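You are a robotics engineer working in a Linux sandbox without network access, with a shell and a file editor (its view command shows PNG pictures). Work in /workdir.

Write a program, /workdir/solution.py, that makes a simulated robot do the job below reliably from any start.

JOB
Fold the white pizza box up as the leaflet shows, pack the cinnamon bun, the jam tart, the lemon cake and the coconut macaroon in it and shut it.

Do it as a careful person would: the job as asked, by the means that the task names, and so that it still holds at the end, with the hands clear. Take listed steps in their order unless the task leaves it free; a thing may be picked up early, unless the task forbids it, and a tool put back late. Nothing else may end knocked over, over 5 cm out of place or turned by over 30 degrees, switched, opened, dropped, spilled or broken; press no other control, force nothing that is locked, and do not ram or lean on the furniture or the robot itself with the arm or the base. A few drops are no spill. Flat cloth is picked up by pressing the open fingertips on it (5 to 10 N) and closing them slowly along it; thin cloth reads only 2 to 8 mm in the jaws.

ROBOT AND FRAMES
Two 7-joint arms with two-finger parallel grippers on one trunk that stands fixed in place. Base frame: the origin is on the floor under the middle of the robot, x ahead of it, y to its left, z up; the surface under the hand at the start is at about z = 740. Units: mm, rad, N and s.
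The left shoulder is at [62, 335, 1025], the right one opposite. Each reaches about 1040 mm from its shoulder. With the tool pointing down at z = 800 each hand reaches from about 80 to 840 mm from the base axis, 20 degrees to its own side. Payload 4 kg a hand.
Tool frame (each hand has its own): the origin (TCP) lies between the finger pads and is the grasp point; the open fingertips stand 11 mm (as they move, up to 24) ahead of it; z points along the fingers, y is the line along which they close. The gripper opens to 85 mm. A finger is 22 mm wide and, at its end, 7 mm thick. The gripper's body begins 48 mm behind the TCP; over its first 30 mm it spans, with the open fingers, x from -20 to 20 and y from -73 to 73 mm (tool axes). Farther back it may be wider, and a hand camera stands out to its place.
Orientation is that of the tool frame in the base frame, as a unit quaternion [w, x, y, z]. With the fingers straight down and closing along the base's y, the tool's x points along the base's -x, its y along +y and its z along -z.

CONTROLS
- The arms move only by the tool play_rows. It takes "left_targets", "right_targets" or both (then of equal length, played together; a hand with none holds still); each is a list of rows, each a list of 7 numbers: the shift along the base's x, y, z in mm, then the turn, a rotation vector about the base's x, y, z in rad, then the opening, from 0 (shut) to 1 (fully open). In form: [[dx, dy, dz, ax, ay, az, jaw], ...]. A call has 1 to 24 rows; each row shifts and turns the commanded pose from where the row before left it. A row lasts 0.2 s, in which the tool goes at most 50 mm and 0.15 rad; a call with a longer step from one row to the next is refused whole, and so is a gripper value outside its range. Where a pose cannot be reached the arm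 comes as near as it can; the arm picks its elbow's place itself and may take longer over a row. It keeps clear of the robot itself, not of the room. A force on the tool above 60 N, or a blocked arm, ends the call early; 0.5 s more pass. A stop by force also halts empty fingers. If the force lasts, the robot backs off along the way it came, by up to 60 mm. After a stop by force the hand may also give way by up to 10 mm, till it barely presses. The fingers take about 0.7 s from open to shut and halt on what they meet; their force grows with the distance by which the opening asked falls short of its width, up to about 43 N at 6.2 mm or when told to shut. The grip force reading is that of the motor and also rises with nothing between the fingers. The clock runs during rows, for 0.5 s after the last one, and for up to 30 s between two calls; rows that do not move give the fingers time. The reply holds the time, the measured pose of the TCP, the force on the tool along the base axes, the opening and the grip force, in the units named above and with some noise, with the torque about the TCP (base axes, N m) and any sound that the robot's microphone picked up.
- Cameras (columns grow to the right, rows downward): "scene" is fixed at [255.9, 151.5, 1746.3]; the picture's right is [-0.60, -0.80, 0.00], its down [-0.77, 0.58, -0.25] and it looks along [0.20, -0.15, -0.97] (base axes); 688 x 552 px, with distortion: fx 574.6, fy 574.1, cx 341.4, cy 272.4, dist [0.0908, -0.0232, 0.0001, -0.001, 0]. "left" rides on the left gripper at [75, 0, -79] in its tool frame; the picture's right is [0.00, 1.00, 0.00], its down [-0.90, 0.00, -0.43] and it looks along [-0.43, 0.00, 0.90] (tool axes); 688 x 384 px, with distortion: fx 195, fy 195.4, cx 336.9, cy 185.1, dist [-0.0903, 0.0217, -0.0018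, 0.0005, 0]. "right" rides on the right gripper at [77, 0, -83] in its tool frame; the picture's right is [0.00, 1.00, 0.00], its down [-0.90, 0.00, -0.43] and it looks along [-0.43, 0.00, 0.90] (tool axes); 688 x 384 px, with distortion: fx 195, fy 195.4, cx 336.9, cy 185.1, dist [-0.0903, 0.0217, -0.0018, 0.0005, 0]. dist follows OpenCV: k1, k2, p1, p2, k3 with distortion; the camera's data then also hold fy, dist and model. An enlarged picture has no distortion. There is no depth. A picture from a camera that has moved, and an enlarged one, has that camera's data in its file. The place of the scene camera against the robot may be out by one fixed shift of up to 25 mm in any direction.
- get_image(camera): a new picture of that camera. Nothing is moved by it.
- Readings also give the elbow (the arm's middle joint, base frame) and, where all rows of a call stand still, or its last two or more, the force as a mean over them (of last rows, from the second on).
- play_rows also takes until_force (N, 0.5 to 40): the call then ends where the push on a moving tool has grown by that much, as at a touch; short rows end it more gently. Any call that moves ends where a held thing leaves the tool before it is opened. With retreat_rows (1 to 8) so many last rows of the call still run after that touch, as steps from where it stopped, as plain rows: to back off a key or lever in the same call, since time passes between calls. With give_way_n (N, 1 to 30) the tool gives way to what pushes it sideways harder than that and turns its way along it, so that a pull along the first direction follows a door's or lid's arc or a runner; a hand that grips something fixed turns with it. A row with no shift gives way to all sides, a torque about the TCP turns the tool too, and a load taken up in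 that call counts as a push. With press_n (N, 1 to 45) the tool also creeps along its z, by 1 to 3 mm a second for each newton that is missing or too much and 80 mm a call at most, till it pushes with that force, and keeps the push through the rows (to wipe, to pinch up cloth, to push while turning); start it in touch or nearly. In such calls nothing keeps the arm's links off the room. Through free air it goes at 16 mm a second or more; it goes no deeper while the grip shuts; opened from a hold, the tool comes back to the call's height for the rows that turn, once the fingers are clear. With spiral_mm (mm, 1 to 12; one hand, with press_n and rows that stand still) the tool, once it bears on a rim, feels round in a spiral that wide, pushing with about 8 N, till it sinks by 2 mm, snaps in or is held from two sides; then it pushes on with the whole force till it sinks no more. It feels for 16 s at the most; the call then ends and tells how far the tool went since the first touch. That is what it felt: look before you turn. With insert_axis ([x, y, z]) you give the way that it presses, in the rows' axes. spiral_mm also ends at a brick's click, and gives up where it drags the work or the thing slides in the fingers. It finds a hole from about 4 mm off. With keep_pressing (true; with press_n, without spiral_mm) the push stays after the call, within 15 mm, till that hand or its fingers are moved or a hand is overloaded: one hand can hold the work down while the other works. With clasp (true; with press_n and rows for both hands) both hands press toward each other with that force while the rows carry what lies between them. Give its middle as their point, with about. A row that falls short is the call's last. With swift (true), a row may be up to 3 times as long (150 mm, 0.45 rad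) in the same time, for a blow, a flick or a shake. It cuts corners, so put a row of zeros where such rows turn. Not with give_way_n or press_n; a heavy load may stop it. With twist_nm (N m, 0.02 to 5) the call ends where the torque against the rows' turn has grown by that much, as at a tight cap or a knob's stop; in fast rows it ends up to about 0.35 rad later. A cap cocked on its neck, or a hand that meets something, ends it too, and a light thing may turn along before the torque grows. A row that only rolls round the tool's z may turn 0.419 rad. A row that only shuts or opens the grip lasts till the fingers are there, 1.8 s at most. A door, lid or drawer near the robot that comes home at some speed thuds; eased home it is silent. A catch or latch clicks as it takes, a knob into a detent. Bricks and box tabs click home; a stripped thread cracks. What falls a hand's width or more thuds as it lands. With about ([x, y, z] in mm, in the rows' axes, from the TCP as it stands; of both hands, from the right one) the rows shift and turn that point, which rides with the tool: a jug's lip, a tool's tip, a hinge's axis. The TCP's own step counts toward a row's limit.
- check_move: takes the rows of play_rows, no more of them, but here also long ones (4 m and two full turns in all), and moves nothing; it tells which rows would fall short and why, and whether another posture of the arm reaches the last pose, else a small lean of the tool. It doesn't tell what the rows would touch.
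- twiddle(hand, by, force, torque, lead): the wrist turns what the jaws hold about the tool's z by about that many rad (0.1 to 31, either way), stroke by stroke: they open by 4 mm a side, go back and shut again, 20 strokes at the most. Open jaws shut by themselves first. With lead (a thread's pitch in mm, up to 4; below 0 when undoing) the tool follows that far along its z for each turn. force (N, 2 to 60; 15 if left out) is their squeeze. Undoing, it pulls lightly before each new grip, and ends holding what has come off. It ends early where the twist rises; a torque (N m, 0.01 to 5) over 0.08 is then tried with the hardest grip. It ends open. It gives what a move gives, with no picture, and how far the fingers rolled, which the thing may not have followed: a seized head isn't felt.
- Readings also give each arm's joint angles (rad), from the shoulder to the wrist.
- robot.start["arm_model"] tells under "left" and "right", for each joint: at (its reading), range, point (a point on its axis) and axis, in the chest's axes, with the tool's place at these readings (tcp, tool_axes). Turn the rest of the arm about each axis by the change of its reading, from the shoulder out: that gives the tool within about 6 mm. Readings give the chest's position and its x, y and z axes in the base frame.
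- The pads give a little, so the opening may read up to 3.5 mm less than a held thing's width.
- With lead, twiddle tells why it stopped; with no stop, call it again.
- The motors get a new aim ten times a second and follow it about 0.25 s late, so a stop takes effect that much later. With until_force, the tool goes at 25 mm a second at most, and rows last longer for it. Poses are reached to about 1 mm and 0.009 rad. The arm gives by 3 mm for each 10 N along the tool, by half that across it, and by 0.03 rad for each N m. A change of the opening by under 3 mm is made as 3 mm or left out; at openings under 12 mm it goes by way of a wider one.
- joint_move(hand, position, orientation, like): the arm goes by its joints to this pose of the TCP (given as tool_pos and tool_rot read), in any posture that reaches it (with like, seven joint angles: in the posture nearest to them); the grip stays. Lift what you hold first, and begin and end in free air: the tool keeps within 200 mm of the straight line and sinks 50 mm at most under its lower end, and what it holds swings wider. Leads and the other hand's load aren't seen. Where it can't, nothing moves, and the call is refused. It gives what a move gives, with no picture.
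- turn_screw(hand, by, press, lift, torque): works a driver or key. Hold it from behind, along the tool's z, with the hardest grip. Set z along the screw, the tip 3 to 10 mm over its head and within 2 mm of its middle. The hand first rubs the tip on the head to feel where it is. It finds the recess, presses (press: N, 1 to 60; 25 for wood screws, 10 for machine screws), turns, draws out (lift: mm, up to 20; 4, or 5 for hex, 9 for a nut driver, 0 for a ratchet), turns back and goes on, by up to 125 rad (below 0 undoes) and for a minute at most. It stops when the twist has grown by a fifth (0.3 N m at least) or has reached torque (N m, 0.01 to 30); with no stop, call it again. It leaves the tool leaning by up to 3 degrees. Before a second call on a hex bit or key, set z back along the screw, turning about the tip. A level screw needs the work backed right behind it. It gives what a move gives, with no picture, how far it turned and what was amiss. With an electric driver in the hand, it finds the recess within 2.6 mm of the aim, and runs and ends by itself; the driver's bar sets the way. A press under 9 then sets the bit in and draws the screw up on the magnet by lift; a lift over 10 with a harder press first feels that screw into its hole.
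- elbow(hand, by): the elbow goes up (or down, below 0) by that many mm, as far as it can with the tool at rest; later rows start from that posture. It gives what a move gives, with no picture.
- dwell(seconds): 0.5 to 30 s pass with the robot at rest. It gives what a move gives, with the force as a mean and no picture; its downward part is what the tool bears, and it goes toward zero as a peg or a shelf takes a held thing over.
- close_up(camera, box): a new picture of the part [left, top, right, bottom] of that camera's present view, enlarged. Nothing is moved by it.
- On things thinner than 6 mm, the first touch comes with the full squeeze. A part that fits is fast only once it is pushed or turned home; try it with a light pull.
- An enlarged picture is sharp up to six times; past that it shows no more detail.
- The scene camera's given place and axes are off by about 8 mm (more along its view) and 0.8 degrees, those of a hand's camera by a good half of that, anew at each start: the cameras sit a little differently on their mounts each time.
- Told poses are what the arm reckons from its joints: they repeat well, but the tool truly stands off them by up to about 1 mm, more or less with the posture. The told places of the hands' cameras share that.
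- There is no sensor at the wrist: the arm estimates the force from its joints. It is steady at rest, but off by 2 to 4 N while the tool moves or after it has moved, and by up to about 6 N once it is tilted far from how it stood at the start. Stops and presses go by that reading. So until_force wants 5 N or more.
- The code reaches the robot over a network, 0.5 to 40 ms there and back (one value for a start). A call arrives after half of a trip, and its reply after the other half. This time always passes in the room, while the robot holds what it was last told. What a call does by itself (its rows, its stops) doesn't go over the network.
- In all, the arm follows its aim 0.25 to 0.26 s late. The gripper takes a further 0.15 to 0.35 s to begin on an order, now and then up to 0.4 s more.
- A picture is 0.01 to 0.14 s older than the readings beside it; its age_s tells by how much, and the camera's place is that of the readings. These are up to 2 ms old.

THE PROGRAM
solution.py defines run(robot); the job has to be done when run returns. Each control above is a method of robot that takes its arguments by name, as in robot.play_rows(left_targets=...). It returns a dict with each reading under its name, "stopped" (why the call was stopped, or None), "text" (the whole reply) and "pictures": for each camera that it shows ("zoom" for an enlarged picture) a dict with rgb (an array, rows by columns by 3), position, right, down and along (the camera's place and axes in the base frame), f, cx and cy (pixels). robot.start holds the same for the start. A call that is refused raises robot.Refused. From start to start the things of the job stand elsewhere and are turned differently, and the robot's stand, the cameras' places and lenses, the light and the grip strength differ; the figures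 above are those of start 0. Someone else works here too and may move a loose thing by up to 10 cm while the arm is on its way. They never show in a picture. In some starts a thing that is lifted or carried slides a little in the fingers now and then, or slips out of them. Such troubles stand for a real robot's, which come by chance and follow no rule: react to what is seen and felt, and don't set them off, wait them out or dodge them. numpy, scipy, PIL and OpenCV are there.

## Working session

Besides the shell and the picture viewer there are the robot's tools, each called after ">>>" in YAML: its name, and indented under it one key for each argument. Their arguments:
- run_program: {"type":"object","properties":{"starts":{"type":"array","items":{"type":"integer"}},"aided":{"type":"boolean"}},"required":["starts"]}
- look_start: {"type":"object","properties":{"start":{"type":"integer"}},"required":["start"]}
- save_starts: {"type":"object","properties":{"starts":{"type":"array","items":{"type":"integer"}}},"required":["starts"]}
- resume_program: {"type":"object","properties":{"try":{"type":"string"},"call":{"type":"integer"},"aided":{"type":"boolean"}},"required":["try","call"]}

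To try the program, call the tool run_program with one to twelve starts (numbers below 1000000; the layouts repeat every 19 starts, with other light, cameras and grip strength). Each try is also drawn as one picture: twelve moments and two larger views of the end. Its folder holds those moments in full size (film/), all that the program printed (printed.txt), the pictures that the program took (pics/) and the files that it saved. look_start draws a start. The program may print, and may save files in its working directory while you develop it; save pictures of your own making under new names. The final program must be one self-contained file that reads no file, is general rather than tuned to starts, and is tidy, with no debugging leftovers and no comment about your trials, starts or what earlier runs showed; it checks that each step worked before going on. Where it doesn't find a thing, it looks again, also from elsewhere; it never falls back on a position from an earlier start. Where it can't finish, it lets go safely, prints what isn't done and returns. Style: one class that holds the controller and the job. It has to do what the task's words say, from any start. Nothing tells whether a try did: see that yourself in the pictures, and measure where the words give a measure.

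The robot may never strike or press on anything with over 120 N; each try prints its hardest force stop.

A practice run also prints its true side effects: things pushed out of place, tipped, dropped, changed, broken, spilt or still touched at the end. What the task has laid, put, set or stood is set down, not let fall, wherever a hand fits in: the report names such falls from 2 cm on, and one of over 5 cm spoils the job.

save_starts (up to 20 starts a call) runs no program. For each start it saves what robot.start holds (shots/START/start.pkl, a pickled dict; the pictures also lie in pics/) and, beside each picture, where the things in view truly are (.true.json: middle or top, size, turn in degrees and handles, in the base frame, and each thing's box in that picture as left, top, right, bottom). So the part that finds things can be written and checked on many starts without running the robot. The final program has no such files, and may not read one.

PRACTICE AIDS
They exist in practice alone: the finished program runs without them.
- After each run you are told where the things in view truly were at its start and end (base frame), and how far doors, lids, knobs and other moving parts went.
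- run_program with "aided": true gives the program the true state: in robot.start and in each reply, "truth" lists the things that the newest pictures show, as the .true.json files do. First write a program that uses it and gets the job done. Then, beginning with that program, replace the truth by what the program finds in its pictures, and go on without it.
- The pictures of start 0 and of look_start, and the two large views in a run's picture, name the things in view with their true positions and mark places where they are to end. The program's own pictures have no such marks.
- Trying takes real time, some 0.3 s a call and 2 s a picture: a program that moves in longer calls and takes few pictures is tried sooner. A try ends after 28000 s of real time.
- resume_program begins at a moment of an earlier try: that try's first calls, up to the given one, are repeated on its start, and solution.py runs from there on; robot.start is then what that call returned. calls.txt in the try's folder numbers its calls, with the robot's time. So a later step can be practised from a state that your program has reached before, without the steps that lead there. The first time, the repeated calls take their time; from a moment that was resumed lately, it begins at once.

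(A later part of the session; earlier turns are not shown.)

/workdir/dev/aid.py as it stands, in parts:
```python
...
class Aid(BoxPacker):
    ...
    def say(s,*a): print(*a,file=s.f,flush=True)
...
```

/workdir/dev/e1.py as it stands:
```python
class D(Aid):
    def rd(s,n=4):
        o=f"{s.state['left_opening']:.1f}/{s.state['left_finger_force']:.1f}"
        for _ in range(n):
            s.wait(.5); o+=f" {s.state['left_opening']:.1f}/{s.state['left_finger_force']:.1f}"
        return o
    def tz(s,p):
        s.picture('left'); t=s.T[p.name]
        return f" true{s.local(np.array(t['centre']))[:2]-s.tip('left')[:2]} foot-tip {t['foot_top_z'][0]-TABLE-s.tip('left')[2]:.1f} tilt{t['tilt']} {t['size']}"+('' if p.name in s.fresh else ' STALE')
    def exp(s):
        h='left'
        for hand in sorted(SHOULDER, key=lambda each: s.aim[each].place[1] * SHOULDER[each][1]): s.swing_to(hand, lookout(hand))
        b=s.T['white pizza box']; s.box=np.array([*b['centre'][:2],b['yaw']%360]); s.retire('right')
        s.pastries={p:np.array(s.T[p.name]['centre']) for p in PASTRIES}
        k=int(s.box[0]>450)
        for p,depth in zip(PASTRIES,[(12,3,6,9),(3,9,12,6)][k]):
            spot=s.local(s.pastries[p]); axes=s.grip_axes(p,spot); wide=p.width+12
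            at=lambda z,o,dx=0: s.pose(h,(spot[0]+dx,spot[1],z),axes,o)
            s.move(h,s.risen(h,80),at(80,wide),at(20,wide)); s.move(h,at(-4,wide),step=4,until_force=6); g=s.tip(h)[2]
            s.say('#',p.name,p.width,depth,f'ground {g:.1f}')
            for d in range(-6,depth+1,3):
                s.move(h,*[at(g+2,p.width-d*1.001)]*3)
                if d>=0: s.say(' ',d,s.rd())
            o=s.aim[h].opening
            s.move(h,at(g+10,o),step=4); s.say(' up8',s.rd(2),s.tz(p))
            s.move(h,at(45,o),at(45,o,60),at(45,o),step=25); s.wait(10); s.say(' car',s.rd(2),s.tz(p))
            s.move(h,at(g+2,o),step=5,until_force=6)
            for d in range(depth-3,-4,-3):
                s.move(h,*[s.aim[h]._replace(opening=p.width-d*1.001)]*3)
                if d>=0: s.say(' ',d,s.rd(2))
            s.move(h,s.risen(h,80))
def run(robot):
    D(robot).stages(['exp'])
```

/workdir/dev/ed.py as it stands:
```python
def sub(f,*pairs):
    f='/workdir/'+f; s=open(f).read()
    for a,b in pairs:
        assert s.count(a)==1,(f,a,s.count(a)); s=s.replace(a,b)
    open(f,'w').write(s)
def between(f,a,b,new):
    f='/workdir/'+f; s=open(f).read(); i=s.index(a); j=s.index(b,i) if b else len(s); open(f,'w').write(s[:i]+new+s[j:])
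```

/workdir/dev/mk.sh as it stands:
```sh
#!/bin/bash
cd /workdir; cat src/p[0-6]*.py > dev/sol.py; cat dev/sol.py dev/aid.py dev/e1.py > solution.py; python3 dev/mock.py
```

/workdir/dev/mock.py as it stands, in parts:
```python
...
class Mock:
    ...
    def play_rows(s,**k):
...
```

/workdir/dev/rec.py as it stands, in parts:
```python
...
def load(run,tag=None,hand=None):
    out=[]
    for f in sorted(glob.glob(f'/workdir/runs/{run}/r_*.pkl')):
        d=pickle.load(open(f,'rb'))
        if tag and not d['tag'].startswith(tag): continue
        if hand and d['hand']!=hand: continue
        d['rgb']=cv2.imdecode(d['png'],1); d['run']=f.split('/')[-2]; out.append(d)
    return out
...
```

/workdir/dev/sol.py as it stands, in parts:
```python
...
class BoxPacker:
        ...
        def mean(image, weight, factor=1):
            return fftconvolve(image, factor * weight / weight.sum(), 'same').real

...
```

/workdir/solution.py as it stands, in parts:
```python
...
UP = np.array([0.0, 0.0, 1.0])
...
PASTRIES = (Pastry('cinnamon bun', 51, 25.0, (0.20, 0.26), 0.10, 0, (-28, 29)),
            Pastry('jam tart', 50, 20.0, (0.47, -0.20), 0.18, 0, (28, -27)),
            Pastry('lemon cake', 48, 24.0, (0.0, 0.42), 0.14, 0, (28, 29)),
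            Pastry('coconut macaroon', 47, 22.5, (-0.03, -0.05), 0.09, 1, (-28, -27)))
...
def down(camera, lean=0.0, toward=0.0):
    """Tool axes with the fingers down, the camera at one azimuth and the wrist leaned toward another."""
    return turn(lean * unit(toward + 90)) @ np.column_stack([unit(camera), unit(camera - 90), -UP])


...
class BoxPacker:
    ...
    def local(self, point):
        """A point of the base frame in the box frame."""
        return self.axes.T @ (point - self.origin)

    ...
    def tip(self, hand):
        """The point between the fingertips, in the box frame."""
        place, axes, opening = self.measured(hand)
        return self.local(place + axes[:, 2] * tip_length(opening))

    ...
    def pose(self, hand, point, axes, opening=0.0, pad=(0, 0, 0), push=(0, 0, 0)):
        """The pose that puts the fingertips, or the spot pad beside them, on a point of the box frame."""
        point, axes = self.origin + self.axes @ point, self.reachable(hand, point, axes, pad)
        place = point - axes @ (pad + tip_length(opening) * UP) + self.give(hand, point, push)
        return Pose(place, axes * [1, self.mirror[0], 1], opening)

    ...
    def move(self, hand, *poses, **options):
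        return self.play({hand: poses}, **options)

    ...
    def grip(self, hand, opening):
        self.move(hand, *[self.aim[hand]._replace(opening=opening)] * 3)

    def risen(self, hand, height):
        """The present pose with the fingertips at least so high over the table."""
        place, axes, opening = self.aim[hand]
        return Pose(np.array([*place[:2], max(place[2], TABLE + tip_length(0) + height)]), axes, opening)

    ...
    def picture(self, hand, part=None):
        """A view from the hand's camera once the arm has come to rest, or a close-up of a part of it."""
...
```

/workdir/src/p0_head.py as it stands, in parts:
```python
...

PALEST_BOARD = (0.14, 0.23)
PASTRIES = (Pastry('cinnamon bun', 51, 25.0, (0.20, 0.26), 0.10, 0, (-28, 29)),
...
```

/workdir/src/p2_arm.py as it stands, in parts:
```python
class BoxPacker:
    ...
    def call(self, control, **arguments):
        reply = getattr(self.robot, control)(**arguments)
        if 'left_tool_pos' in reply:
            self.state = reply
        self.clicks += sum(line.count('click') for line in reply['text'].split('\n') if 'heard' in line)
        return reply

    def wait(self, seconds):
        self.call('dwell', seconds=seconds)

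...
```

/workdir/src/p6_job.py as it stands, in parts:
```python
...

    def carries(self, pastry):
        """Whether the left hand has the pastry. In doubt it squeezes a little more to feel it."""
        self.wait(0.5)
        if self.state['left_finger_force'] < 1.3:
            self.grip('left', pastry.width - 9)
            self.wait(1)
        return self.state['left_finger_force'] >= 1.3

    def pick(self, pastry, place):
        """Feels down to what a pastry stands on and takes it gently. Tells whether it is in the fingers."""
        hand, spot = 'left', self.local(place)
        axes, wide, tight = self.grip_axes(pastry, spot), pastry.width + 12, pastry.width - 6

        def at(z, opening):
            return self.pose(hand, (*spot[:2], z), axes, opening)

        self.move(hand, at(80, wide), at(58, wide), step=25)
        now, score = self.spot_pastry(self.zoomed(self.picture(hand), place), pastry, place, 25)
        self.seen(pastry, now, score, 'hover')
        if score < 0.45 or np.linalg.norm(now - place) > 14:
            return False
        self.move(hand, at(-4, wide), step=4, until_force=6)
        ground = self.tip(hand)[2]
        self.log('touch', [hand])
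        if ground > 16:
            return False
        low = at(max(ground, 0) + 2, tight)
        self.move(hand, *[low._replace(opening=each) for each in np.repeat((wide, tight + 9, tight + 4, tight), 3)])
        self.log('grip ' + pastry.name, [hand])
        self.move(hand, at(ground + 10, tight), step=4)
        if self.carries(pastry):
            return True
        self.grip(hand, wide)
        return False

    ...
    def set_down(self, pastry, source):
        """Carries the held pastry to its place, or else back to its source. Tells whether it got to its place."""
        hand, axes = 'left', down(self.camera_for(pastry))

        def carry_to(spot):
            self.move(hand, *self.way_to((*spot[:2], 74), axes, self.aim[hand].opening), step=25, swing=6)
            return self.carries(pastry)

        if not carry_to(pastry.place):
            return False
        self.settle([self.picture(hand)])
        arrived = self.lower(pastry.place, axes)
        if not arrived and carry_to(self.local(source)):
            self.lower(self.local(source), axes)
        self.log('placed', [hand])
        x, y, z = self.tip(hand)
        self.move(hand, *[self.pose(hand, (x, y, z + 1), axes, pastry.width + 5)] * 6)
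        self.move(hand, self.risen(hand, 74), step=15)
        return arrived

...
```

```bash
cd /workdir && cat runs/060_*/log.txt | grep -v 'changed by as much' | sed -E 's/play_rows.*stopped in//; s/; the commanded.*//' | cut -c1-170
```

```text
== exp call 0 t 0.0
# cinnamon bun 51 12 ground 8.6
  0 51.1/0.0 51.1/0.0 51.1/0.0 51.1/0.1 51.1/0.1
  3 47.5/1.0 47.5/0.9 47.5/1.6 47.5/1.0 47.5/1.4
  6 45.6/1.8 45.6/2.2 45.6/1.8 45.6/1.9 45.6/1.7
  9 43.2/3.2 43.2/3.2 43.2/3.1 43.2/3.6 43.2/3.5
  12 48.4/0.2 34.8/12.7 36.8/18.4 40.4/3.2 40.0/1.8
 up8 40.0/1.5 40.0/1.5 40.0/1.7  true[-1.2  1.3] foot-tip 0.8 tilt0 [51.0, 51.0, 21.0]
 car 40.0/1.1 40.0/2.1 40.0/1.3  true[-0.8  1.2] foot-tip 0.3 tilt0 [51.0, 51.0, 21.0]
  9 42.8/0.0 42.8/0.7 42.8/0.7
  6 45.6/0.1 45.6/0.1 45.6/0.0
  3 48.4/0.1 48.4/0.2 48.4/0.2
  0 51.6/0.0 51.6/0.1 51.6/0.1
# jam tart 50 3 ground 8.4
  0 49.9/0.2 49.9/0.0 49.9/0.0 49.9/0.0 49.9/0.2
  3 47.2/0.0 47.2/0.1 47.2/0.0 47.2/0.0 47.2/0.0
 up8 47.2/0.0 47.2/0.0 47.2/0.0  true[-27.3  16.5] foot-tip -8.7 tilt0 [50.0, 50.0, 20.0]
 car 47.2/0.0 47.2/0.0 47.2/0.0  true[-27.5  16.9] foot-tip -35.2 tilt0 [50.0, 50.0, 20.0]
  0 49.9/0.0 49.9/0.2 49.9/0.1
# lemon cake 48 6 ground 8.6
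  0 47.5/0.0 47.5/0.1 47.5/0.1 47.5/0.0 47.5/0.0
  3 45.1/0.2 45.1/0.1 45.6/0.1 45.6/0.1 45.6/0.3
   ! 100  row 3 (left hand): the held thing left the tool
  6 42.8/1.4 42.8/1.5 42.8/1.9 42.8/1.1 42.8/1.0
 up8 42.8/1.3 42.8/1.5 42.8/1.2  true[1.1 1.7] foot-tip 0.5 tilt0 [48.0, 48.0, 22.0]
 car 42.8/2.1 42.8/1.6 42.8/1.1  true[1.3 1.9] foot-tip 0.8 tilt0 [48.0, 48.0, 22.0]
  3 45.6/0.0 45.6/0.0 45.6/0.1
  0 48.4/0.0 48.4/0.0 48.4/0.1
# coconut macaroon 47 9 ground 22.9
  0 46.8/0.0 46.8/0.0 46.8/0.0 46.8/0.0 46.8/0.1
  3 43.9/0.5 43.9/0.8 43.9/0.4 43.9/0.6 43.9/0.6
  6 41.2/0.5 41.2/0.4 41.2/0.2 41.2/0.8 41.2/0.3
  9 38.4/0.0 38.4/0.4 38.4/0.3 38.4/0.3 38.4/0.6
 up8 37.9/0.1 37.9/0.0 37.9/0.0  true[-1.3  0.5] foot-tip -23.1 tilt0 [47.0, 47.0, 25.0]
 car 37.9/0.1 37.9/0.0 37.9/0.0  true[-1.7  1.1] foot-tip -35.1 tilt0 [47.0, 47.0, 25.0]
  6 41.2/0.0 41.2/0.0 41.2/0.0
  3 43.9/0.0 43.9/0.1 43.9/0.1
  0 47.2/0.0 47.2/0.0 47.2/0.1
real 249 sim 245.7
== exp call 0 t 0.0
# cinnamon bun 51 3 ground 8.8
  0 51.1/0.1 51.1/0.1 51.1/0.2 51.1/0.1 51.1/0.1
   ! 13  row 3 (left hand): the held thing left the tool
  3 48.4/0.3 48.8/0.6 48.4/0.1 48.4/0.1 48.4/0.1
 up8 48.4/0.2 48.4/0.3 48.4/0.3  true[0.5 0.2] foot-tip -1.5 tilt0 [51.0, 51.0, 21.0]
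 car 48.4/0.2 48.4/0.2 48.4/0.5  true[-0.4  0.2] foot-tip -1.6 tilt0 [51.0, 51.0, 21.0]
  0 51.7/0.1 51.7/0.1 51.7/0.0
# jam tart 50 9 ground 8.9
  0 49.7/0.2 49.7/0.0 49.7/0.1 49.7/0.0 49.7/0.0
  3 47.2/0.7 47.2/0.8 47.2/0.7 47.2/0.3 47.2/0.8
  6 44.5/2.2 44.5/2.8 44.5/2.2 44.5/2.8 44.5/2.4
  9 41.9/4.7 41.9/5.0 41.9/4.3 41.9/4.3 41.9/5.2
 up8 41.9/4.6 41.9/4.7 41.9/4.7  true[0.5 0.2] foot-tip -1.7 tilt0 [50.0, 50.0, 20.0]
 car 41.9/4.4 41.9/4.6 41.9/4.8  true[ 0.1 -0.3] foot-tip -2.1 tilt0 [50.0, 50.0, 20.0]
  6 45.2/2.2 45.2/1.9 45.2/2.4
  3 48.4/0.8 48.1/0.4 48.1/0.9
  0 51.1/0.1 51.1/0.1 51.1/0.1
# lemon cake 48 12 ground 9.0
  0 48.1/0.0 48.1/0.1 48.1/0.0 48.1/0.0 48.1/0.1
  3 45.2/1.0 45.2/0.6 45.2/1.0 45.2/0.8 45.2/0.5
   ! 94  row 3 (left hand): the held thing left the tool
  6 42.8/0.6 42.8/1.2 42.8/0.7 42.8/0.9 42.8/1.0
   ! 101  row 3 (left hand): the held thing left the tool
  9 39.6/1.6 39.6/1.5 39.6/1.2 39.6/1.6 39.6/1.2
   ! 108  row 3 (left hand): the held thing left the tool
  12 36.7/2.5 36.7/2.3 36.7/2.1 36.7/2.4 36.7/2.7
 up8 36.7/1.7 36.7/2.4 36.7/1.6  true[0.2 0.4] foot-tip -2.7 tilt0 [48.0, 48.0, 22.0]
 car 36.7/2.0 36.7/2.5 36.7/2.6  true[ 1. -0.] foot-tip -3.3 tilt0 [48.0, 48.0, 22.0]
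  9 39.6/0.1 40.0/0.6 40.0/0.5
  6 42.8/0.1 42.8/0.1 42.8/0.0
  3 46.1/0.0 46.1/0.0 46.1/0.1
  0 48.8/0.2 48.8/0.1 48.8/0.1
# coconut macaroon 47 6 ground 8.8
  0 46.8/0.1 46.8/0.0 46.8/0.2 46.8/0.1 46.8/0.1
  3 44.5/1.7 44.5/1.1 44.5/1.3 44.5/0.5 44.5/1.1
   ! 153  row 3 (left hand): the held thing left the tool
  6 41.9/1.0 41.9/1.0 41.9/1.4 41.9/1.1 41.9/0.8
 up8 41.9/1.1 41.9/1.2 41.9/1.5  true[ 0.3 -0.3] foot-tip -1.0 tilt0 [47.0, 47.0, 25.0]
 car 41.9/1.5 41.9/0.9 41.9/1.0  true[-0.1 -0.8] foot-tip -1.0 tilt0 [47.0, 47.0, 25.0]
  3 44.8/0.0 44.8/0.0 44.8/0.1
  0 47.5/0.0 47.5/0.1 47.5/0.1
real 248 sim 252.3
```

```bash
cd /workdir && python3 - <<'E'
import pickle,cv2,numpy as np
ims=[]
for f in ('059_start45/r_534_l','059_start45/r_562_l','059_start78/r_482_l','059_start78/r_508_l'):
    d=pickle.load(open(f'runs/{f}.pkl','rb')); ims.append(cv2.imdecode(d['png'],1)[...,::-1])
cv2.imwrite('/tmp/a.png',np.vstack([np.hstack(ims[:2]),np.hstack(ims[2:])]))
E
```

```text
(no output)
```

View /tmp/a.png

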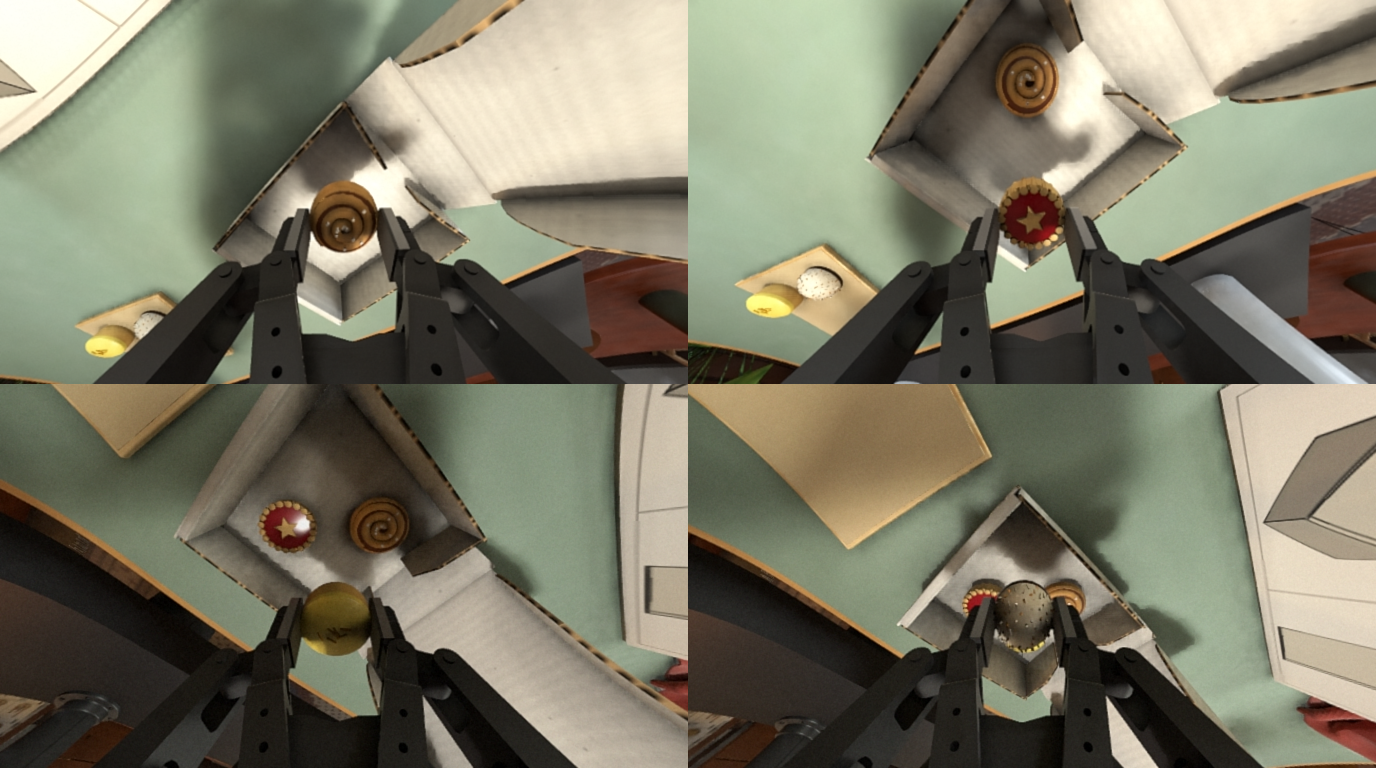

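```bash
cd /workdir && python3 - <<'E'
t=open('dev/e1.py').read()
a=t.index("        k=int(s.box[0]>450)"); b=t.index("def run(robot)")
t=t[:a]+'''        V=[(-4.5,),(1.5,-4.5),(5.5,2,-1.3,-4.6)]
        for i,p in enumerate(PASTRIES):
          s.say('#',p.name,p.width)
          for j in range(3):
            v=V[(i+j)%3]
            spot=s.local(np.array(s.T[p.name]['centre'])); axes=down(120+60*j); wide=p.width+11
            at=lambda z,o,dx=0: s.pose(h,(spot[0]+dx,spot[1],z),axes,o)
            s.move(h,s.risen(h,60),at(60,wide),at(60,wide)); s.picture(h); spot=s.local(np.array(s.T[p.name]['centre']))
            s.move(h,at(60,wide),at(40,wide)); s.picture(h); spot=s.local(np.array(s.T[p.name]['centre']))
            s.move(h,at(40,wide),at(-4,wide),step=4,until_force=6); g=s.tip(h)[2]
            low=at(g+2,p.width+v[-1])
            s.move(h,*[low._replace(opening=p.width+d) for d in np.repeat((11,*v[:-1]),3)])
            s.robot.play_rows(left_targets=[[0,0,.2,0,0,0,(p.width+v[-1])/85]]); s.aim[h]=low._replace(place=low.place+.2*UP)
            o=s.rd(4).split(' ',1)[1]
            s.move(h,at(g+12,low.opening),step=4); s.say(' ','ABC'[(i+j)%3],o,'up',s.rd(2),s.tz(p).split('tilt')[0])
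            s.move(h,at(g+2,low.opening),step=4); s.grip(h,wide)
'''+t[b:]
open('dev/e1.py','w').write(t)
E
cat src/p[0-6]*.py dev/aid.py dev/e1.py > solution.py; python3 -c "import ast;ast.parse(open('solution.py').read())"
```

```text
(no output)
```

>>> run_program:
  starts: [45,78,88]
  aided: true

```text
start 45: the program ran to its end; ended at 278 s after 211 calls; force stops 0; side effects: none; picture: runs/061_start45/film.png
truly, at the start (base frame, mm): white pizza box middle [369.0, -206.0, 741.0], turned -146.0 degrees; cinnamon bun middle [333.0, 201.0, 759.0], turned -98.0 degrees; white pizza box inside top [370.0, -208.0, 743.0], turned -146.0 degrees; jam tart middle [321.0, 117.0, 759.0], turned -18.0 degrees; lemon cake middle [417.0, 189.0, 760.0], turned 62.0 degrees; coconut macaroon middle [404.0, 105.0, 761.0], turned 142.0 degrees; white pizza box left lid wing middle [561.0, -331.0, 741.0], turned to 0.0 degrees (shut 90.0, open 0.0); white pizza box left back ear middle [511.0, -238.0, 741.0], turned to 0.0 degrees (shut 90.0, open 0.0); white pizza box lid middle [483.0, -379.0, 741.0], turned to 0.0 degrees (shut 90.0, open 0.0); pizza box leaflet middle [729.0, -184.0, 873.0], turned -93.0 degrees; white pizza box back wall middle [427.0, -295.0, 741.0], turned to -0.0 degrees (shut 90.0, open 0.0); white pizza box lid flap middle [537.0, -459.0, 741.0], turned to 0.0 degrees (shut 90.0, open 0.0); white pizza box left side middle [453.0, -150.0, 741.0], turned to -0.0 degrees (shut 90.0, open 0.0); white pizza box right lid wing middle [410.0, -432.0, 741.0], turned to 0.0 degrees (shut 90.0, open 0.0); white pizza box right back ear middle [343.0, -350.0, 741.0], turned to 0.0 degrees (shut 90.0, open 0.0); small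 cake board middle [369.0, 153.0, 744.0], turned 82.0 degrees
truly, at the end (base frame, mm): white pizza box middle [369.0, -206.0, 741.0], turned -146.0 degrees; cinnamon bun middle [335.0, 200.0, 759.0], turned -99.0 degrees; white pizza box inside top [370.0, -208.0, 743.0], turned -146.0 degrees; jam tart middle [322.0, 117.0, 759.0], turned -17.0 degrees; lemon cake middle [417.0, 188.0, 760.0], turned 61.0 degrees; coconut macaroon middle [405.0, 105.0, 761.0], turned 140.0 degrees; small cake board middle [369.0, 153.0, 744.0], turned 82.0 degrees; white pizza box left front ear middle [393.0, -61.0, 741.0], turned to -0.0 degrees (shut 90.0, open 0.0); white pizza box inner wall middle [279.0, -72.0, 741.0], turned to 0.0 degrees (shut 90.0, open 0.0); white pizza box wall top middle [294.0, -95.0, 741.0], turned to -0.0 degrees (shut 90.0, open 0.0); white pizza box front wall middle [310.0, -118.0, 741.0], turned to -0.0 degrees (shut 90.0, open 0.0); white pizza box left side middle [453.0, -150.0, 741.0], turned to -0.0 degrees (shut 90.0, open 0.0); white pizza box right lid wing middle [410.0, -432.0, 741.0], turned to 0.0 degrees (shut 90.0, open 0.0); white pizza box lid middle [483.0, -379.0, 741.0], turned to 0.0 degrees (shut 90.0, open 0.0); white pizza box lid flap middle [537.0, -459.0, 741.0], turned to 0.0 degrees (shut 90.0, open 0.0); white pizza box right back ear middle [343.0, -350.0, 741.0], turned to 0.0 degrees (shut 90.0, open 0.0)
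truly, parts that move: white pizza box left lid wing turns from 90 (shut) to 0 (open) degrees: 0 at the start, 0 to 0 on the way, 0 at the end; white pizza box left back ear turns from 90 (shut) to 0 (open) degrees: 0 at the start, 0 to 0 on the way, 0 at the end; white pizza box lid turns from 90 (shut) to 0 (open) degrees: 0 at the start, 0 to 0 on the way, 0 at the end; white pizza box back wall turns from 90 (shut) to 0 (open) degrees: -0 at the start, -0 to -0 on the way, -0 at the end; white pizza box lid flap turns from 90 (shut) to 0 (open) degrees: 0 at the start, 0 to 0 on the way, 0 at the end; white pizza box left side turns from 90 (shut) to 0 (open) degrees: -0 at the start, -0 to -0 on the way, -0 at the end; white pizza box right lid wing turns from 90 (shut) to 0 (open) degrees: 0 at the start, 0 to 0 on the way, 0 at the end; white pizza box right back ear turns from 90 (shut) to 0 (open) degrees: 0 at the start, 0 to 0 on the way, 0 at the end

start 78: the program ran to its end; ended at 272 s after 209 calls; force stops 0; side effects: none; picture: runs/061_start78/film.png
truly, at the start (base frame, mm): white pizza box middle [507.0, -249.0, 741.0], turned -168.0 degrees; cinnamon bun middle [438.0, 136.0, 759.0], turned -15.0 degrees; white pizza box inside top [507.0, -251.0, 743.0], turned -168.0 degrees; jam tart middle [519.0, 115.0, 759.0], turned 65.0 degrees; lemon cake middle [459.0, 217.0, 760.0], turned 145.0 degrees; coconut macaroon middle [541.0, 196.0, 761.0], turned -135.0 degrees; small cake board middle [489.0, 166.0, 744.0], turned 165.0 degrees; white pizza box back wall middle [529.0, -353.0, 741.0], turned to -0.0 degrees (shut 90.0, open 0.0); white pizza box right side middle [408.0, -271.0, 741.0], turned to -0.0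 degrees (shut 90.0, open 0.0); white pizza box left side middle [605.0, -228.0, 741.0], turned to -0.0 degrees (shut 90.0, open 0.0); white pizza box front wall middle [484.0, -145.0, 741.0], turned to -0.0 degrees (shut 90.0, open 0.0); white pizza box right back ear middle [430.0, -374.0, 741.0], turned to 0.0 degrees (shut 90.0, open 0.0); white pizza box left back ear middle [628.0, -331.0, 741.0], turned to 0.0 degrees (shut 90.0, open 0.0); white pizza box wall top middle [478.0, -118.0, 741.0], turned to -0.0 degrees (shut 90.0, open 0.0); white pizza box right front ear middle [385.0, -166.0, 741.0], turned to -0.0 degrees (shut 90.0, open 0.0); white pizza box left front ear middle [582.0, -123.0, 741.0], turned to -0.0 degrees (shut 90.0, open 0.0)
truly, at the end (base frame, mm): white pizza box middle [507.0, -249.0, 741.0], turned -168.0 degrees; cinnamon bun middle [437.0, 136.0, 759.0], turned -15.0 degrees; white pizza box inside top [507.0, -251.0, 743.0], turned -168.0 degrees; jam tart middle [518.0, 114.0, 759.0], turned 64.0 degrees; lemon cake middle [460.0, 217.0, 760.0], turned 147.0 degrees; coconut macaroon middle [542.0, 195.0, 761.0], turned -135.0 degrees; small cake board middle [489.0, 166.0, 744.0], turned 165.0 degrees; white pizza box right lid wing middle [462.0, -474.0, 741.0], turned to 0.0 degrees (shut 90.0, open 0.0); white pizza box inner wall middle [472.0, -91.0, 741.0], turned to 0.0 degrees (shut 90.0, open 0.0); white pizza box right back ear middle [430.0, -374.0, 741.0], turned to 0.0 degrees (shut 90.0, open 0.0); white pizza box wall top middle [478.0, -118.0, 741.0], turned to -0.0 degrees (shut 90.0, open 0.0); white pizza box left front ear middle [582.0, -123.0, 741.0], turned to -0.0 degrees (shut 90.0, open 0.0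); white pizza box lid middle [551.0, -452.0, 741.0], turned to 0.0 degrees (shut 90.0, open 0.0); white pizza box back wall middle [529.0, -353.0, 741.0], turned to -0.0 degrees (shut 90.0, open 0.0); white pizza box lid flap middle [571.0, -546.0, 741.0], turned to 0.0 degrees (shut 90.0, open 0.0); white pizza box front wall middle [484.0, -145.0, 741.0], turned to -0.0 degrees (shut 90.0, open 0.0)
truly, parts that move: white pizza box back wall turns from 90 (shut) to 0 (open) degrees: -0 at the start, -0 to -0 on the way, -0 at the end; white pizza box right side turns from 90 (shut) to 0 (open) degrees: -0 at the start, -0 to -0 on the way, -0 at the end; white pizza box left side turns from 90 (shut) to 0 (open) degrees: -0 at the start, -0 to -0 on the way, -0 at the end; white pizza box front wall turns from 90 (shut) to 0 (open) degrees: -0 at the start, -0 to -0 on the way, -0 at the end; white pizza box right back ear turns from 90 (shut) to 0 (open) degrees: 0 at the start, 0 to 0 on the way, 0 at the end; white pizza box left back ear turns from 90 (shut) to 0 (open) degrees: 0 at the start, 0 to 0 on the way, 0 at the end; white pizza box wall top turns from 90 (shut) to 0 (open) degrees: -0 at the start, -0 to -0 on the way, -0 at the end; white pizza box right front ear turns from 90 (shut) to 0 (open) degrees: -0 at the start, -0 to -0 on the way, -0 at the end

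start 88: the program ran to its end; ended at 277 s after 213 calls; force stops 0; side effects: none; picture: runs/061_start88/film.png
truly, at the start (base frame, mm): white pizza box middle [518.0, -2.0, 741.0], turned -166.0 degrees; cinnamon bun middle [597.0, 335.0, 759.0], turned -111.0 degrees; white pizza box inside top [518.0, -4.0, 743.0], turned -166.0 degrees; jam tart middle [567.0, 257.0, 759.0], turned -31.0 degrees; lemon cake middle [675.0, 305.0, 760.0], turned 49.0 degrees; coconut macaroon middle [645.0, 227.0, 761.0], turned 129.0 degrees; small cake board middle [621.0, 281.0, 744.0], turned 69.0 degrees; white pizza box right side middle [420.0, -28.0, 741.0], turned to -0.0 degrees (shut 90.0, open 0.0); white pizza box right back ear middle [446.0, -130.0, 741.0], turned to 0.0 degrees (shut 90.0, open 0.0); white pizza box right front ear middle [393.0, 77.0, 741.0], turned to -0.0 degrees (shut 90.0, open 0.0); white pizza box inner wall middle [478.0, 154.0, 741.0], turned to 0.0 degrees (shut 90.0, open 0.0); white pizza box back wall middle [544.0, -105.0, 741.0], turned to -0.0 degrees (shut 90.0, open 0.0); white pizza box front wall middle [491.0, 100.0, 741.0], turned to -0.0 degrees (shut 90.0, open 0.0); white pizza box left front ear middle [589.0, 127.0, 741.0], turned to -0.0 degrees (shut 90.0, open 0.0); white pizza box wall top middle [484.0, 127.0, 741.0], turned to -0.0 degrees (shut 90.0, open 0.0); white pizza box right lid wing middle [482.0, -229.0, 741.0], turned to 0.0 degrees (shut 90.0, open 0.0)
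truly, at the end (base frame, mm): white pizza box middle [518.0, -2.0, 741.0], turned -166.0 degrees; cinnamon bun middle [597.0, 336.0, 759.0], turned -111.0 degrees; white pizza box inside top [518.0, -4.0, 743.0], turned -166.0 degrees; jam tart middle [567.0, 259.0, 759.0], turned -31.0 degrees; lemon cake middle [675.0, 305.0, 760.0], turned 50.0 degrees; coconut macaroon middle [645.0, 225.0, 761.0], turned 128.0 degrees; small cake board middle [622.0, 282.0, 744.0], turned 70.0 degrees; white pizza box left front ear middle [589.0, 127.0, 741.0], turned to -0.0 degrees (shut 90.0, open 0.0); white pizza box inner wall middle [478.0, 154.0, 741.0], turned to 0.0 degrees (shut 90.0, open 0.0); white pizza box wall top middle [484.0, 127.0, 741.0], turned to -0.0 degrees (shut 90.0, open 0.0); white pizza box front wall middle [491.0, 100.0, 741.0], turned to -0.0 degrees (shut 90.0, open 0.0); white pizza box left side middle [616.0, 23.0, 741.0], turned to -0.0 degrees (shut 90.0, open 0.0); white pizza box right front ear middle [393.0, 77.0, 741.0], turned to -0.0 degrees (shut 90.0, open 0.0); white pizza box left back ear middle [642.0, -80.0, 741.0], turned to 0.0 degrees (shut 90.0, open 0.0); white pizza box right side middle [420.0, -28.0, 741.0], turned to -0.0 degrees (shut 90.0, open 0.0); white pizza box back wall middle [544.0, -105.0, 741.0], turned to -0.0 degrees (shut 90.0, open 0.0)
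truly, parts that move: white pizza box right side turns from 90 (shut) to 0 (open) degrees: -0 at the start, -0 to -0 on the way, -0 at the end; white pizza box right back ear turns from 90 (shut) to 0 (open) degrees: 0 at the start, 0 to 0 on the way, 0 at the end; white pizza box right front ear turns from 90 (shut) to 0 (open) degrees: -0 at the start, -0 to -0 on the way, -0 at the end; white pizza box inner wall turns from 90 (shut) to 0 (open) degrees: 0 at the start, 0 to 0 on the way, 0 at the end; white pizza box back wall turns from 90 (shut) to 0 (open) degrees: -0 at the start, -0 to -0 on the way, -0 at the end; white pizza box front wall turns from 90 (shut) to 0 (open) degrees: -0 at the start, -0 to -0 on the way, -0 at the end; white pizza box left front ear turns from 90 (shut) to 0 (open) degrees: -0 at the start, -0 to -0 on the way, -0 at the end; white pizza box wall top turns from 90 (shut) to 0 (open) degrees: -0 at the start, -0 to -0 on the way, -0 at the end
```

```bash
cd /workdir && cat runs/061_*/log.txt | grep -v 'changed by as much' | sed -E 's/play_rows.*stopped in//; s/; the commanded.*//; s/true\[[^]]*\]//' | cut -c1-170
```

```text
== exp call 0 t 0.0
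# cinnamon bun 51
  A 46.8/1.0 46.8/0.8 46.8/0.9 46.8/0.9 up 46.8/0.3 46.8/1.0 46.8/0.8   foot-tip -1.4 
  B 46.8/0.7 46.8/0.7 46.8/0.9 46.8/0.7 up 46.8/0.4 46.8/0.5 46.8/0.5   foot-tip -0.7 
  C 46.4/1.2 46.4/1.4 46.4/1.6 46.4/1.2 up 46.4/0.4 46.4/0.7 46.4/0.8   foot-tip -2.5 
# jam tart 50
  B 46.4/0.7 46.4/1.0 46.4/1.4 46.4/1.2 up 46.0/0.7 46.0/0.4 46.0/1.3   foot-tip -0.9 
  C 45.1/1.7 45.1/2.0 45.1/1.9 45.1/1.8 up 45.1/1.2 45.1/1.4 45.1/1.6   foot-tip -2.6 
  A 45.6/1.5 45.6/1.5 45.6/1.7 45.6/0.9 up 45.6/1.6 45.6/1.1 45.6/0.8   foot-tip -1.6 
# lemon cake 48
  C 43.2/2.3 43.2/1.6 43.2/2.1 43.2/1.9 up 43.2/2.0 43.2/2.5 43.2/2.1   foot-tip -2.0 
   ! 126  row 1 (left hand): the held thing left the tool
  A 44.4/0.9 44.4/0.8 44.4/0.9 44.4/1.6 up 44.4/0.6 44.4/1.0 44.4/1.2   foot-tip -1.9 
  B 43.9/1.6 43.9/1.5 43.9/1.4 43.9/1.9 up 43.9/1.2 43.9/1.8 43.9/1.8   foot-tip -2.2 
# coconut macaroon 47
  A 43.2/1.2 43.2/1.6 43.2/1.3 43.2/0.9 up 43.2/1.4 43.2/1.8 43.2/0.4   foot-tip -0.3 
  B 42.8/2.1 42.8/2.0 42.8/1.2 42.8/1.8 up 42.4/1.3 42.4/1.4 42.4/1.1   foot-tip -1.6 
   ! 192  row 1 (left hand): the held thing left the tool
  C 43.6/0.8 43.6/0.7 43.6/0.7 43.6/0.8 up 43.6/1.1 43.6/1.3 43.6/0.5   foot-tip -1.8 
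real 299 sim 277.7
== exp call 0 t 0.0
# cinnamon bun 51
  A 46.8/1.4 46.8/1.7 46.8/1.3 46.8/1.8 up 46.8/1.0 46.8/1.1 46.8/1.3   foot-tip -2.4 
  B 47.2/1.3 47.2/1.3 47.2/0.8 47.2/1.2 up 47.2/1.0 47.2/0.7 47.2/1.2   foot-tip -2.5 
  C 46.0/1.8 46.0/1.9 46.0/1.8 46.0/2.0 up 45.6/1.5 45.6/1.7 45.6/1.3   foot-tip -1.4 
# jam tart 50
  B 45.1/1.1 45.1/2.1 45.1/1.7 45.1/1.6 up 45.1/1.5 45.1/1.6 45.1/1.0   foot-tip -1.1 
  C 45.1/1.6 45.1/1.5 45.1/1.7 45.1/1.9 up 45.1/1.3 45.1/1.7 45.1/1.8   foot-tip -2.3 
  A 45.1/2.0 45.1/1.3 45.1/1.4 45.1/1.6 up 45.1/1.8 45.1/1.8 45.1/1.2   foot-tip -2.5 
# lemon cake 48
  C 42.8/1.0 42.8/1.7 42.8/1.1 42.8/1.9 up 42.8/0.9 42.8/1.9 42.8/1.0   foot-tip -1.3 
   ! 126  row 1 (left hand): the held thing left the tool
  A 44.4/0.3 44.4/1.5 44.4/0.6 44.4/0.9 up 44.4/0.5 44.4/0.5 44.4/0.5   foot-tip -1.5 
  B 43.6/1.1 43.6/1.1 43.6/1.2 43.6/1.0 up 43.6/0.9 43.6/0.9 43.6/1.2   foot-tip -2.6 
# coconut macaroon 47
  A 42.4/2.3 42.4/2.5 42.4/2.3 42.4/2.3 up 42.4/1.9 42.4/2.2 42.4/2.5   foot-tip -2.1 
  B 42.0/3.0 42.0/2.3 42.0/2.2 42.0/2.6 up 42.0/2.6 42.0/2.2 42.0/2.0   foot-tip -2.3 
  C 42.0/3.2 42.0/2.6 42.0/2.5 42.0/3.1 up 42.0/3.0 42.0/2.5 42.0/2.7   foot-tip -1.8 
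real 306 sim 272.1
== exp call 0 t 0.0
# cinnamon bun 51
  A 47.2/1.3 47.2/1.4 47.2/1.3 47.2/1.1 up 46.8/0.6 46.8/0.8 46.8/1.3   foot-tip -2.5 
  B 47.2/0.1 47.2/0.1 47.2/0.8 47.2/0.8 up 47.2/0.4 47.2/0.3 47.2/0.3   foot-tip -1.8 
  C 45.2/1.9 45.2/1.6 45.2/1.6 45.2/1.8 up 45.2/1.6 45.2/1.5 45.2/0.9   foot-tip -2.2 
# jam tart 50
   ! 62  row 1 (left hand): the held thing left the tool
  B 46.1/1.5 46.1/0.0 46.1/0.7 46.1/0.3 up 46.1/0.9 46.1/0.3 46.1/0.4   foot-tip -0.2 
  C 44.8/0.7 44.8/1.4 44.8/1.6 44.8/1.4 up 44.8/1.3 44.8/1.0 44.8/0.7   foot-tip -2.9 
  A 46.1/0.5 46.1/0.4 46.1/1.4 46.1/0.4 up 46.1/0.1 46.1/1.0 46.1/0.0   foot-tip -1.9 
# lemon cake 48
  C 44.5/0.6 44.5/0.7 44.5/1.2 44.5/0.2 up 44.5/0.5 44.5/0.6 44.5/1.2   foot-tip -1.4 
  A 43.9/1.7 43.9/1.5 43.9/1.5 43.9/0.7 up 43.9/1.1 43.9/1.3 43.9/1.8   foot-tip -1.7 
   ! 132  row 3 (left hand): the held thing left the tool
  B 43.6/1.6 43.6/1.5 43.6/1.4 43.6/1.3 up 43.6/1.3 43.6/1.7 43.6/1.5   foot-tip -2.4 
# coconut macaroon 47
   ! 162  row 1 (left hand): the held thing left the tool
  A 43.6/0.7 43.6/0.7 43.6/1.0 43.6/0.7 up 43.6/1.2 43.6/1.0 43.6/0.1   foot-tip -1.0 
  B 43.6/1.6 43.6/2.2 43.6/1.7 43.6/1.6 up 43.2/1.2 43.2/1.9 43.2/1.7   foot-tip -2.5 
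  C 43.2/1.0 43.2/0.8 43.2/1.2 43.2/1.2 up 43.2/1.7 43.2/0.7 43.2/0.7   foot-tip -1.2 
real 298 sim 277.3
```

```bash
cd /workdir && cat > /tmp/e.py <<'E'
import sys; sys.path.insert(0,'dev')
from ed import *
between('src/p6_job.py',"    def carries(self, pastry):","    def pick(self",'''    def carries(self):
        """Whether the left hand feels the slight push of a pastry between its fingers."""
        return np.mean([self.wait(0.5)['left_finger_force'] for _ in range(5)]) > 0.2

''')
sub('src/p6_job.py',
("pastry.width + 12, pastry.width - 6","pastry.width + 12, pastry.width - SQUEEZE"),
("""        self.move(hand, *[low._replace(opening=each) for each in np.repeat((wide, tight + 9, tight + 4, tight), 3)])
""","""        self.move(hand, low._replace(opening=wide))
        self.grip(hand, tight)
"""),
("""        if self.carries(pastry):
            return True
        self.grip(hand, wide)
""","""        if self.carries():
            return True
        self.move(hand, low, step=4)
        self.grip(hand, wide)
"""),
("""            return self.carries(pastry)

        if not carry_to(pastry.place):
            return False
""","""
        carry_to(pastry.place)
"""),
("""        if not arrived and carry_to(self.local(source)):
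""","""        if not arrived and self.carries():
            carry_to(self.local(source))
"""))
sub('src/p2_arm.py',("        self.call('dwell', seconds=seconds)","        return self.call('dwell', seconds=seconds)"))
sub('src/p0_head.py',("PALEST_BOARD =","SQUEEZE = 4.5\nPALEST_BOARD ="))
E
python3 /tmp/e.py; sed -n '/def carries/,/def pack(/p' src/p6_job.py | head -12;  python3 dev/lg.py @059_start73 '.' fold_front | cut -c1-230 | sed -E 's/the force on the tool changed.*/UF/; s/; the commanded.*//'; python3 dev/lg.py @059_start84 '.' fold_sides | grep -v ' see ' | cut -c1-230
```

```text
    def carries(self):
        """Whether the left hand feels the slight push of a pastry between its fingers."""
        return np.mean([self.wait(0.5)['left_finger_force'] for _ in range(5)]) > 0.2

    def pick(self, pastry, place):
        """Feels down to what a pastry stands on and takes it gently. Tells whether it is in the fingers."""
        hand, spot = 'left', self.local(place)
        axes, wide, tight = self.grip_axes(pastry, spot), pastry.width + 12, pastry.width - SQUEEZE

        def at(z, opening):
            return self.pose(hand, (*spot[:2], z), axes, opening)

##### 059_start73
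== fold_front call 217 t 369.9
220 see take_end 0.70 mv0 err(-0.2,-0.8,0.2)
224 push l[0.9 -155 6.1] P[0 11 -10] w57.1/5.5 r[-0.6 29.7 6.1] P[1 -3 -33] box(0.4,0.9,-0.3) fS88 fFE86
 |0 r45 N11 T-9 |0 r45 N11 T-2 |4 r45 N11 T0 |9 r45 N10 T1 |15 r45 N12 T0 |20 r45 N11 T2 |26 r45 N11 T3 |35 r45 N11 T4 |46 r46 N13 T6 |57 r47 N13 T5
236 see lift_edge 0.68 mv2 err(-0.1,-0.2,0.3) IW+5
238 scoop l[0.9 -138.8 15.9] P[0 -6 -1] w2.7/35.5 box(0.1,0.0,-0.3) FW9 WT14 IW35
239 hoist l[1.2 -79.7 71.2] P[2 7 9] w2.7/35.3 box(0.6,-0.4,0.2 tilt3) FW91 WT-0 IW-3 BW3 nFE91 fFE90
246 see raise_front 0.71 mv2 FW=46 IW=14 err(-0.7,-1.1,-0.3) FW-4 IW+7
249 over l[0.5 -62.9 51.3] P[0 1 -9] box(0.8,1.2,0.4) WT46 IW65 BW0 nFE94
250 down l[0.4 -43 35.4] P[1 1 -4] box(0.8,1.2,0.4) WT52 IW73
255 see crease_inner 0.74 mv1 FW=50 IW=22 err(-0.5,-0.0,0.0) FW-2
258 hook l[0.1 -67.9 62.1] P[0 5 -2] w46.2/0.7 box(0.5,0.0,-0.0) WT28 IW41 nFE92 fFE92
259 roll l[1 -62.6 45.3] P[1 6 -1] w43.9/1.6 box(0.5,0.1,-0.0) WT38 IW52 fFE90
260 roll l[-0.3 -68.6 33.8] P[0 8 -9] w29.6/5.6 box(0.4,0.0,-0.1) WT51 IW81 nFE93 fFE96
261 roll l[-0.5 -72.5 29.9] P[0 8 -12] w22.1/8.4 box(0.4,0.1,-0.1) IW99 nS86 fFE93
262 deep l[-1.5 -73.1 16.4] P[0 6 -9] w21.1/5.7 box(0.4,0.1,-0.1) WT53 IW108 nFE91 fFE91
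265 squeezed l[-1.1 -78.7 12.9] P[2 6 -4] w9.9/7.9 box(0.4,0.2,-0.1) WT58 IW120 nS88
267 cage l[-44.6 -79 11.3] P[-1 4 -2] w9.2/21.9 box(0.4,0.2,-0.1)
270 press l[-44.5 -76.3 11.3] P[1 0 -2] w9.2/22.3 r[45 -87.7 56] P[-1 4 -16] box(0.1,3.3,0.2) WT60
271 press l[-44.5 -76.3 11.3] P[1 -1 -2] w9.2/22.2 r[45.1 -87.7 55.9] P[-1 5 -27] box(0.1,3.3,0.2)
272 press l[-44.5 -76.3 11.3] P[1 -1 -1] w9.2/22.5 r[45.1 -87.7 55.9] P[0 6 -33] box(0.1,3.3,0.2)
273 press l[-44.4 -73.5 11.1] P[0 -5 -11] w10.5/26.6 r[50.2 -87.3 43.9] P[-3 9 -14] box(-5.0,8.8,4.3)
274 press l[-44.4 -73.5 11.1] P[1 -5 -22] w10.5/26.2 r[50.1 -87.4 43.7] P[-2 10 -18] box(-5.1,8.8,4.3)
275 press l[-44.4 -73.5 10.7] P[1 -5 -29] w10.5/26.0 r[50.4 -88.1 43.1] P[-2 11 -19] box(-5.1,8.8,4.3)
276 press l[-44.5 -73.5 1.9] P[4 -9 -23] w11.2/18.0 r[50.5 -88.1 42.6] P[-1 11 -21] box(-5.1,8.8,4.3) IW118
282 see fold_front NOT-OK 0.08 mv0 FW=50 err(-44.8,-7.7,-0.1) FW-23 IW-48 BAD
284 see fold_front NOT-OK 0.13 mv0 FW=50 err(-44.8,-5.9,-0.3) FW-23 IW-48 BAD
286 see fold_front NOT-OK 0.00 mv0 FW=50 err(-114.2,40.2,-0.2) FW-23 IW-49 nS-5 BAD
288 see fold_front NOT-OK 0.05 mv0 FW=50 err(26.6,37.3,-0.4) FW-23 IW-50 nFE-4 BAD
FAILED JobFailed('the box is not to be seen')
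real 832 sim 500.6
##### 059_start84
== fold_sides call 30 t 57.7
35 hold l[1.3 -29.1 7.7] P[4 -3 -20] box(-1.2,-1.0,0.1)
42 push l[0.8 -29.7 7.9] P[2 0 -20] r[94 5.2 6.2] P[-11 0 -5] w58.9/6.3 box(-1.8,-1.1,0.2)
 |0 r45 N11 T-5 |2 r44 N10 T0 |8 r43 N8 T2 |12 r42 N11 T4 |28 r35 N-2 T-0
56 push l[3.7 -29.1 7.8] P[2 0 -20] r[95.3 5.3 6.7] P[-12 1 -7] w59.2/7.1 box(-0.4,-0.8,-0.0)
 |1 r46 N12 T-7 |1 r44 N10 T-2 |6 r44 N11 T2 |10 r43 N11 T3 |24 r36 N-2 T-1
70 push l[5.2 -29.4 7.6] P[-2 1 -23] r[95.1 4.5 5.7] P[-10 0 -8] w58.9/5.8 box(-0.6,-0.7,-0.1)
 |-0 r46 N10 T-9 |0 r45 N9 T-3 |4 r44 N7 T1 |10 r44 N7 T3 |23 r36 N-1 T1
84 push l[6 -29.9 7.6] P[1 0 -20] r[94.6 3 6] P[-14 -1 -11] w59.5/9.2 box(-0.8,-1.0,-0.0)
 |0 r45 N14 T-11 |1 r45 N11 T-3 |4 r43 N9 T2 |9 r40 N9 T3 |27 r31 N-0 T-0
98 push l[8.5 -30 7.5] P[1 0 -20] r[96.3 5.4 6.8] P[-9 1 -14] w58.2/8.1 box(-0.6,-0.9,-0.1)
 |1 r47 N9 T-13 |1 r47 N8 T-8 |1 r47 N7 T0 |6 r46 N8 T3 |10 r45 N7 T2 |15 r44 N8 T5 |29 r39 N-0 T0
116 push l[9.7 -30 7.6] P[-2 2 -20] r[95.2 2.7 5.9] P[-12 0 -13] w58.9/7.7 box(-0.4,-0.8,0.1)
 |0 r46 N12 T-13 |0 r46 N12 T-6 |1 r44 N9 T0 |6 r43 N10 T2 |11 r41 N10 T5 |28 r34 N-1 T-1
131 hold l[1.3 -30 8.1] P[6 -4 -19] box(-1.2,-1.0,0.2)
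138 push l[2.1 -29.9 8] P[1 -1 -22] r[96 3.7 6.5] P[-11 0 -14] w58.9/8.0 box(-0.4,-0.8,-0.0)
 |1 r47 N11 T-14 |1 r47 N10 T-7 |1 r46 N7 T-0 |6 r45 N9 T2 |11 r43 N9 T3 |16 r43 N10 T5 |31 r36 N-1 T-1
154 push l[3.5 -30.2 8.1] P[2 -1 -21] r[94.4 2.5 5.3] P[-14 0 -15] w59.5/9.2 box(-0.6,-0.9,-0.0)
 |-0 r45 N14 T-15 |1 r43 N11 T-8 |1 r41 N9 T0 |7 r39 N11 T1 |14 r37 N11 T3
FAILED JobFailed('a side does not stay up')
real 346 sim 227.2
```

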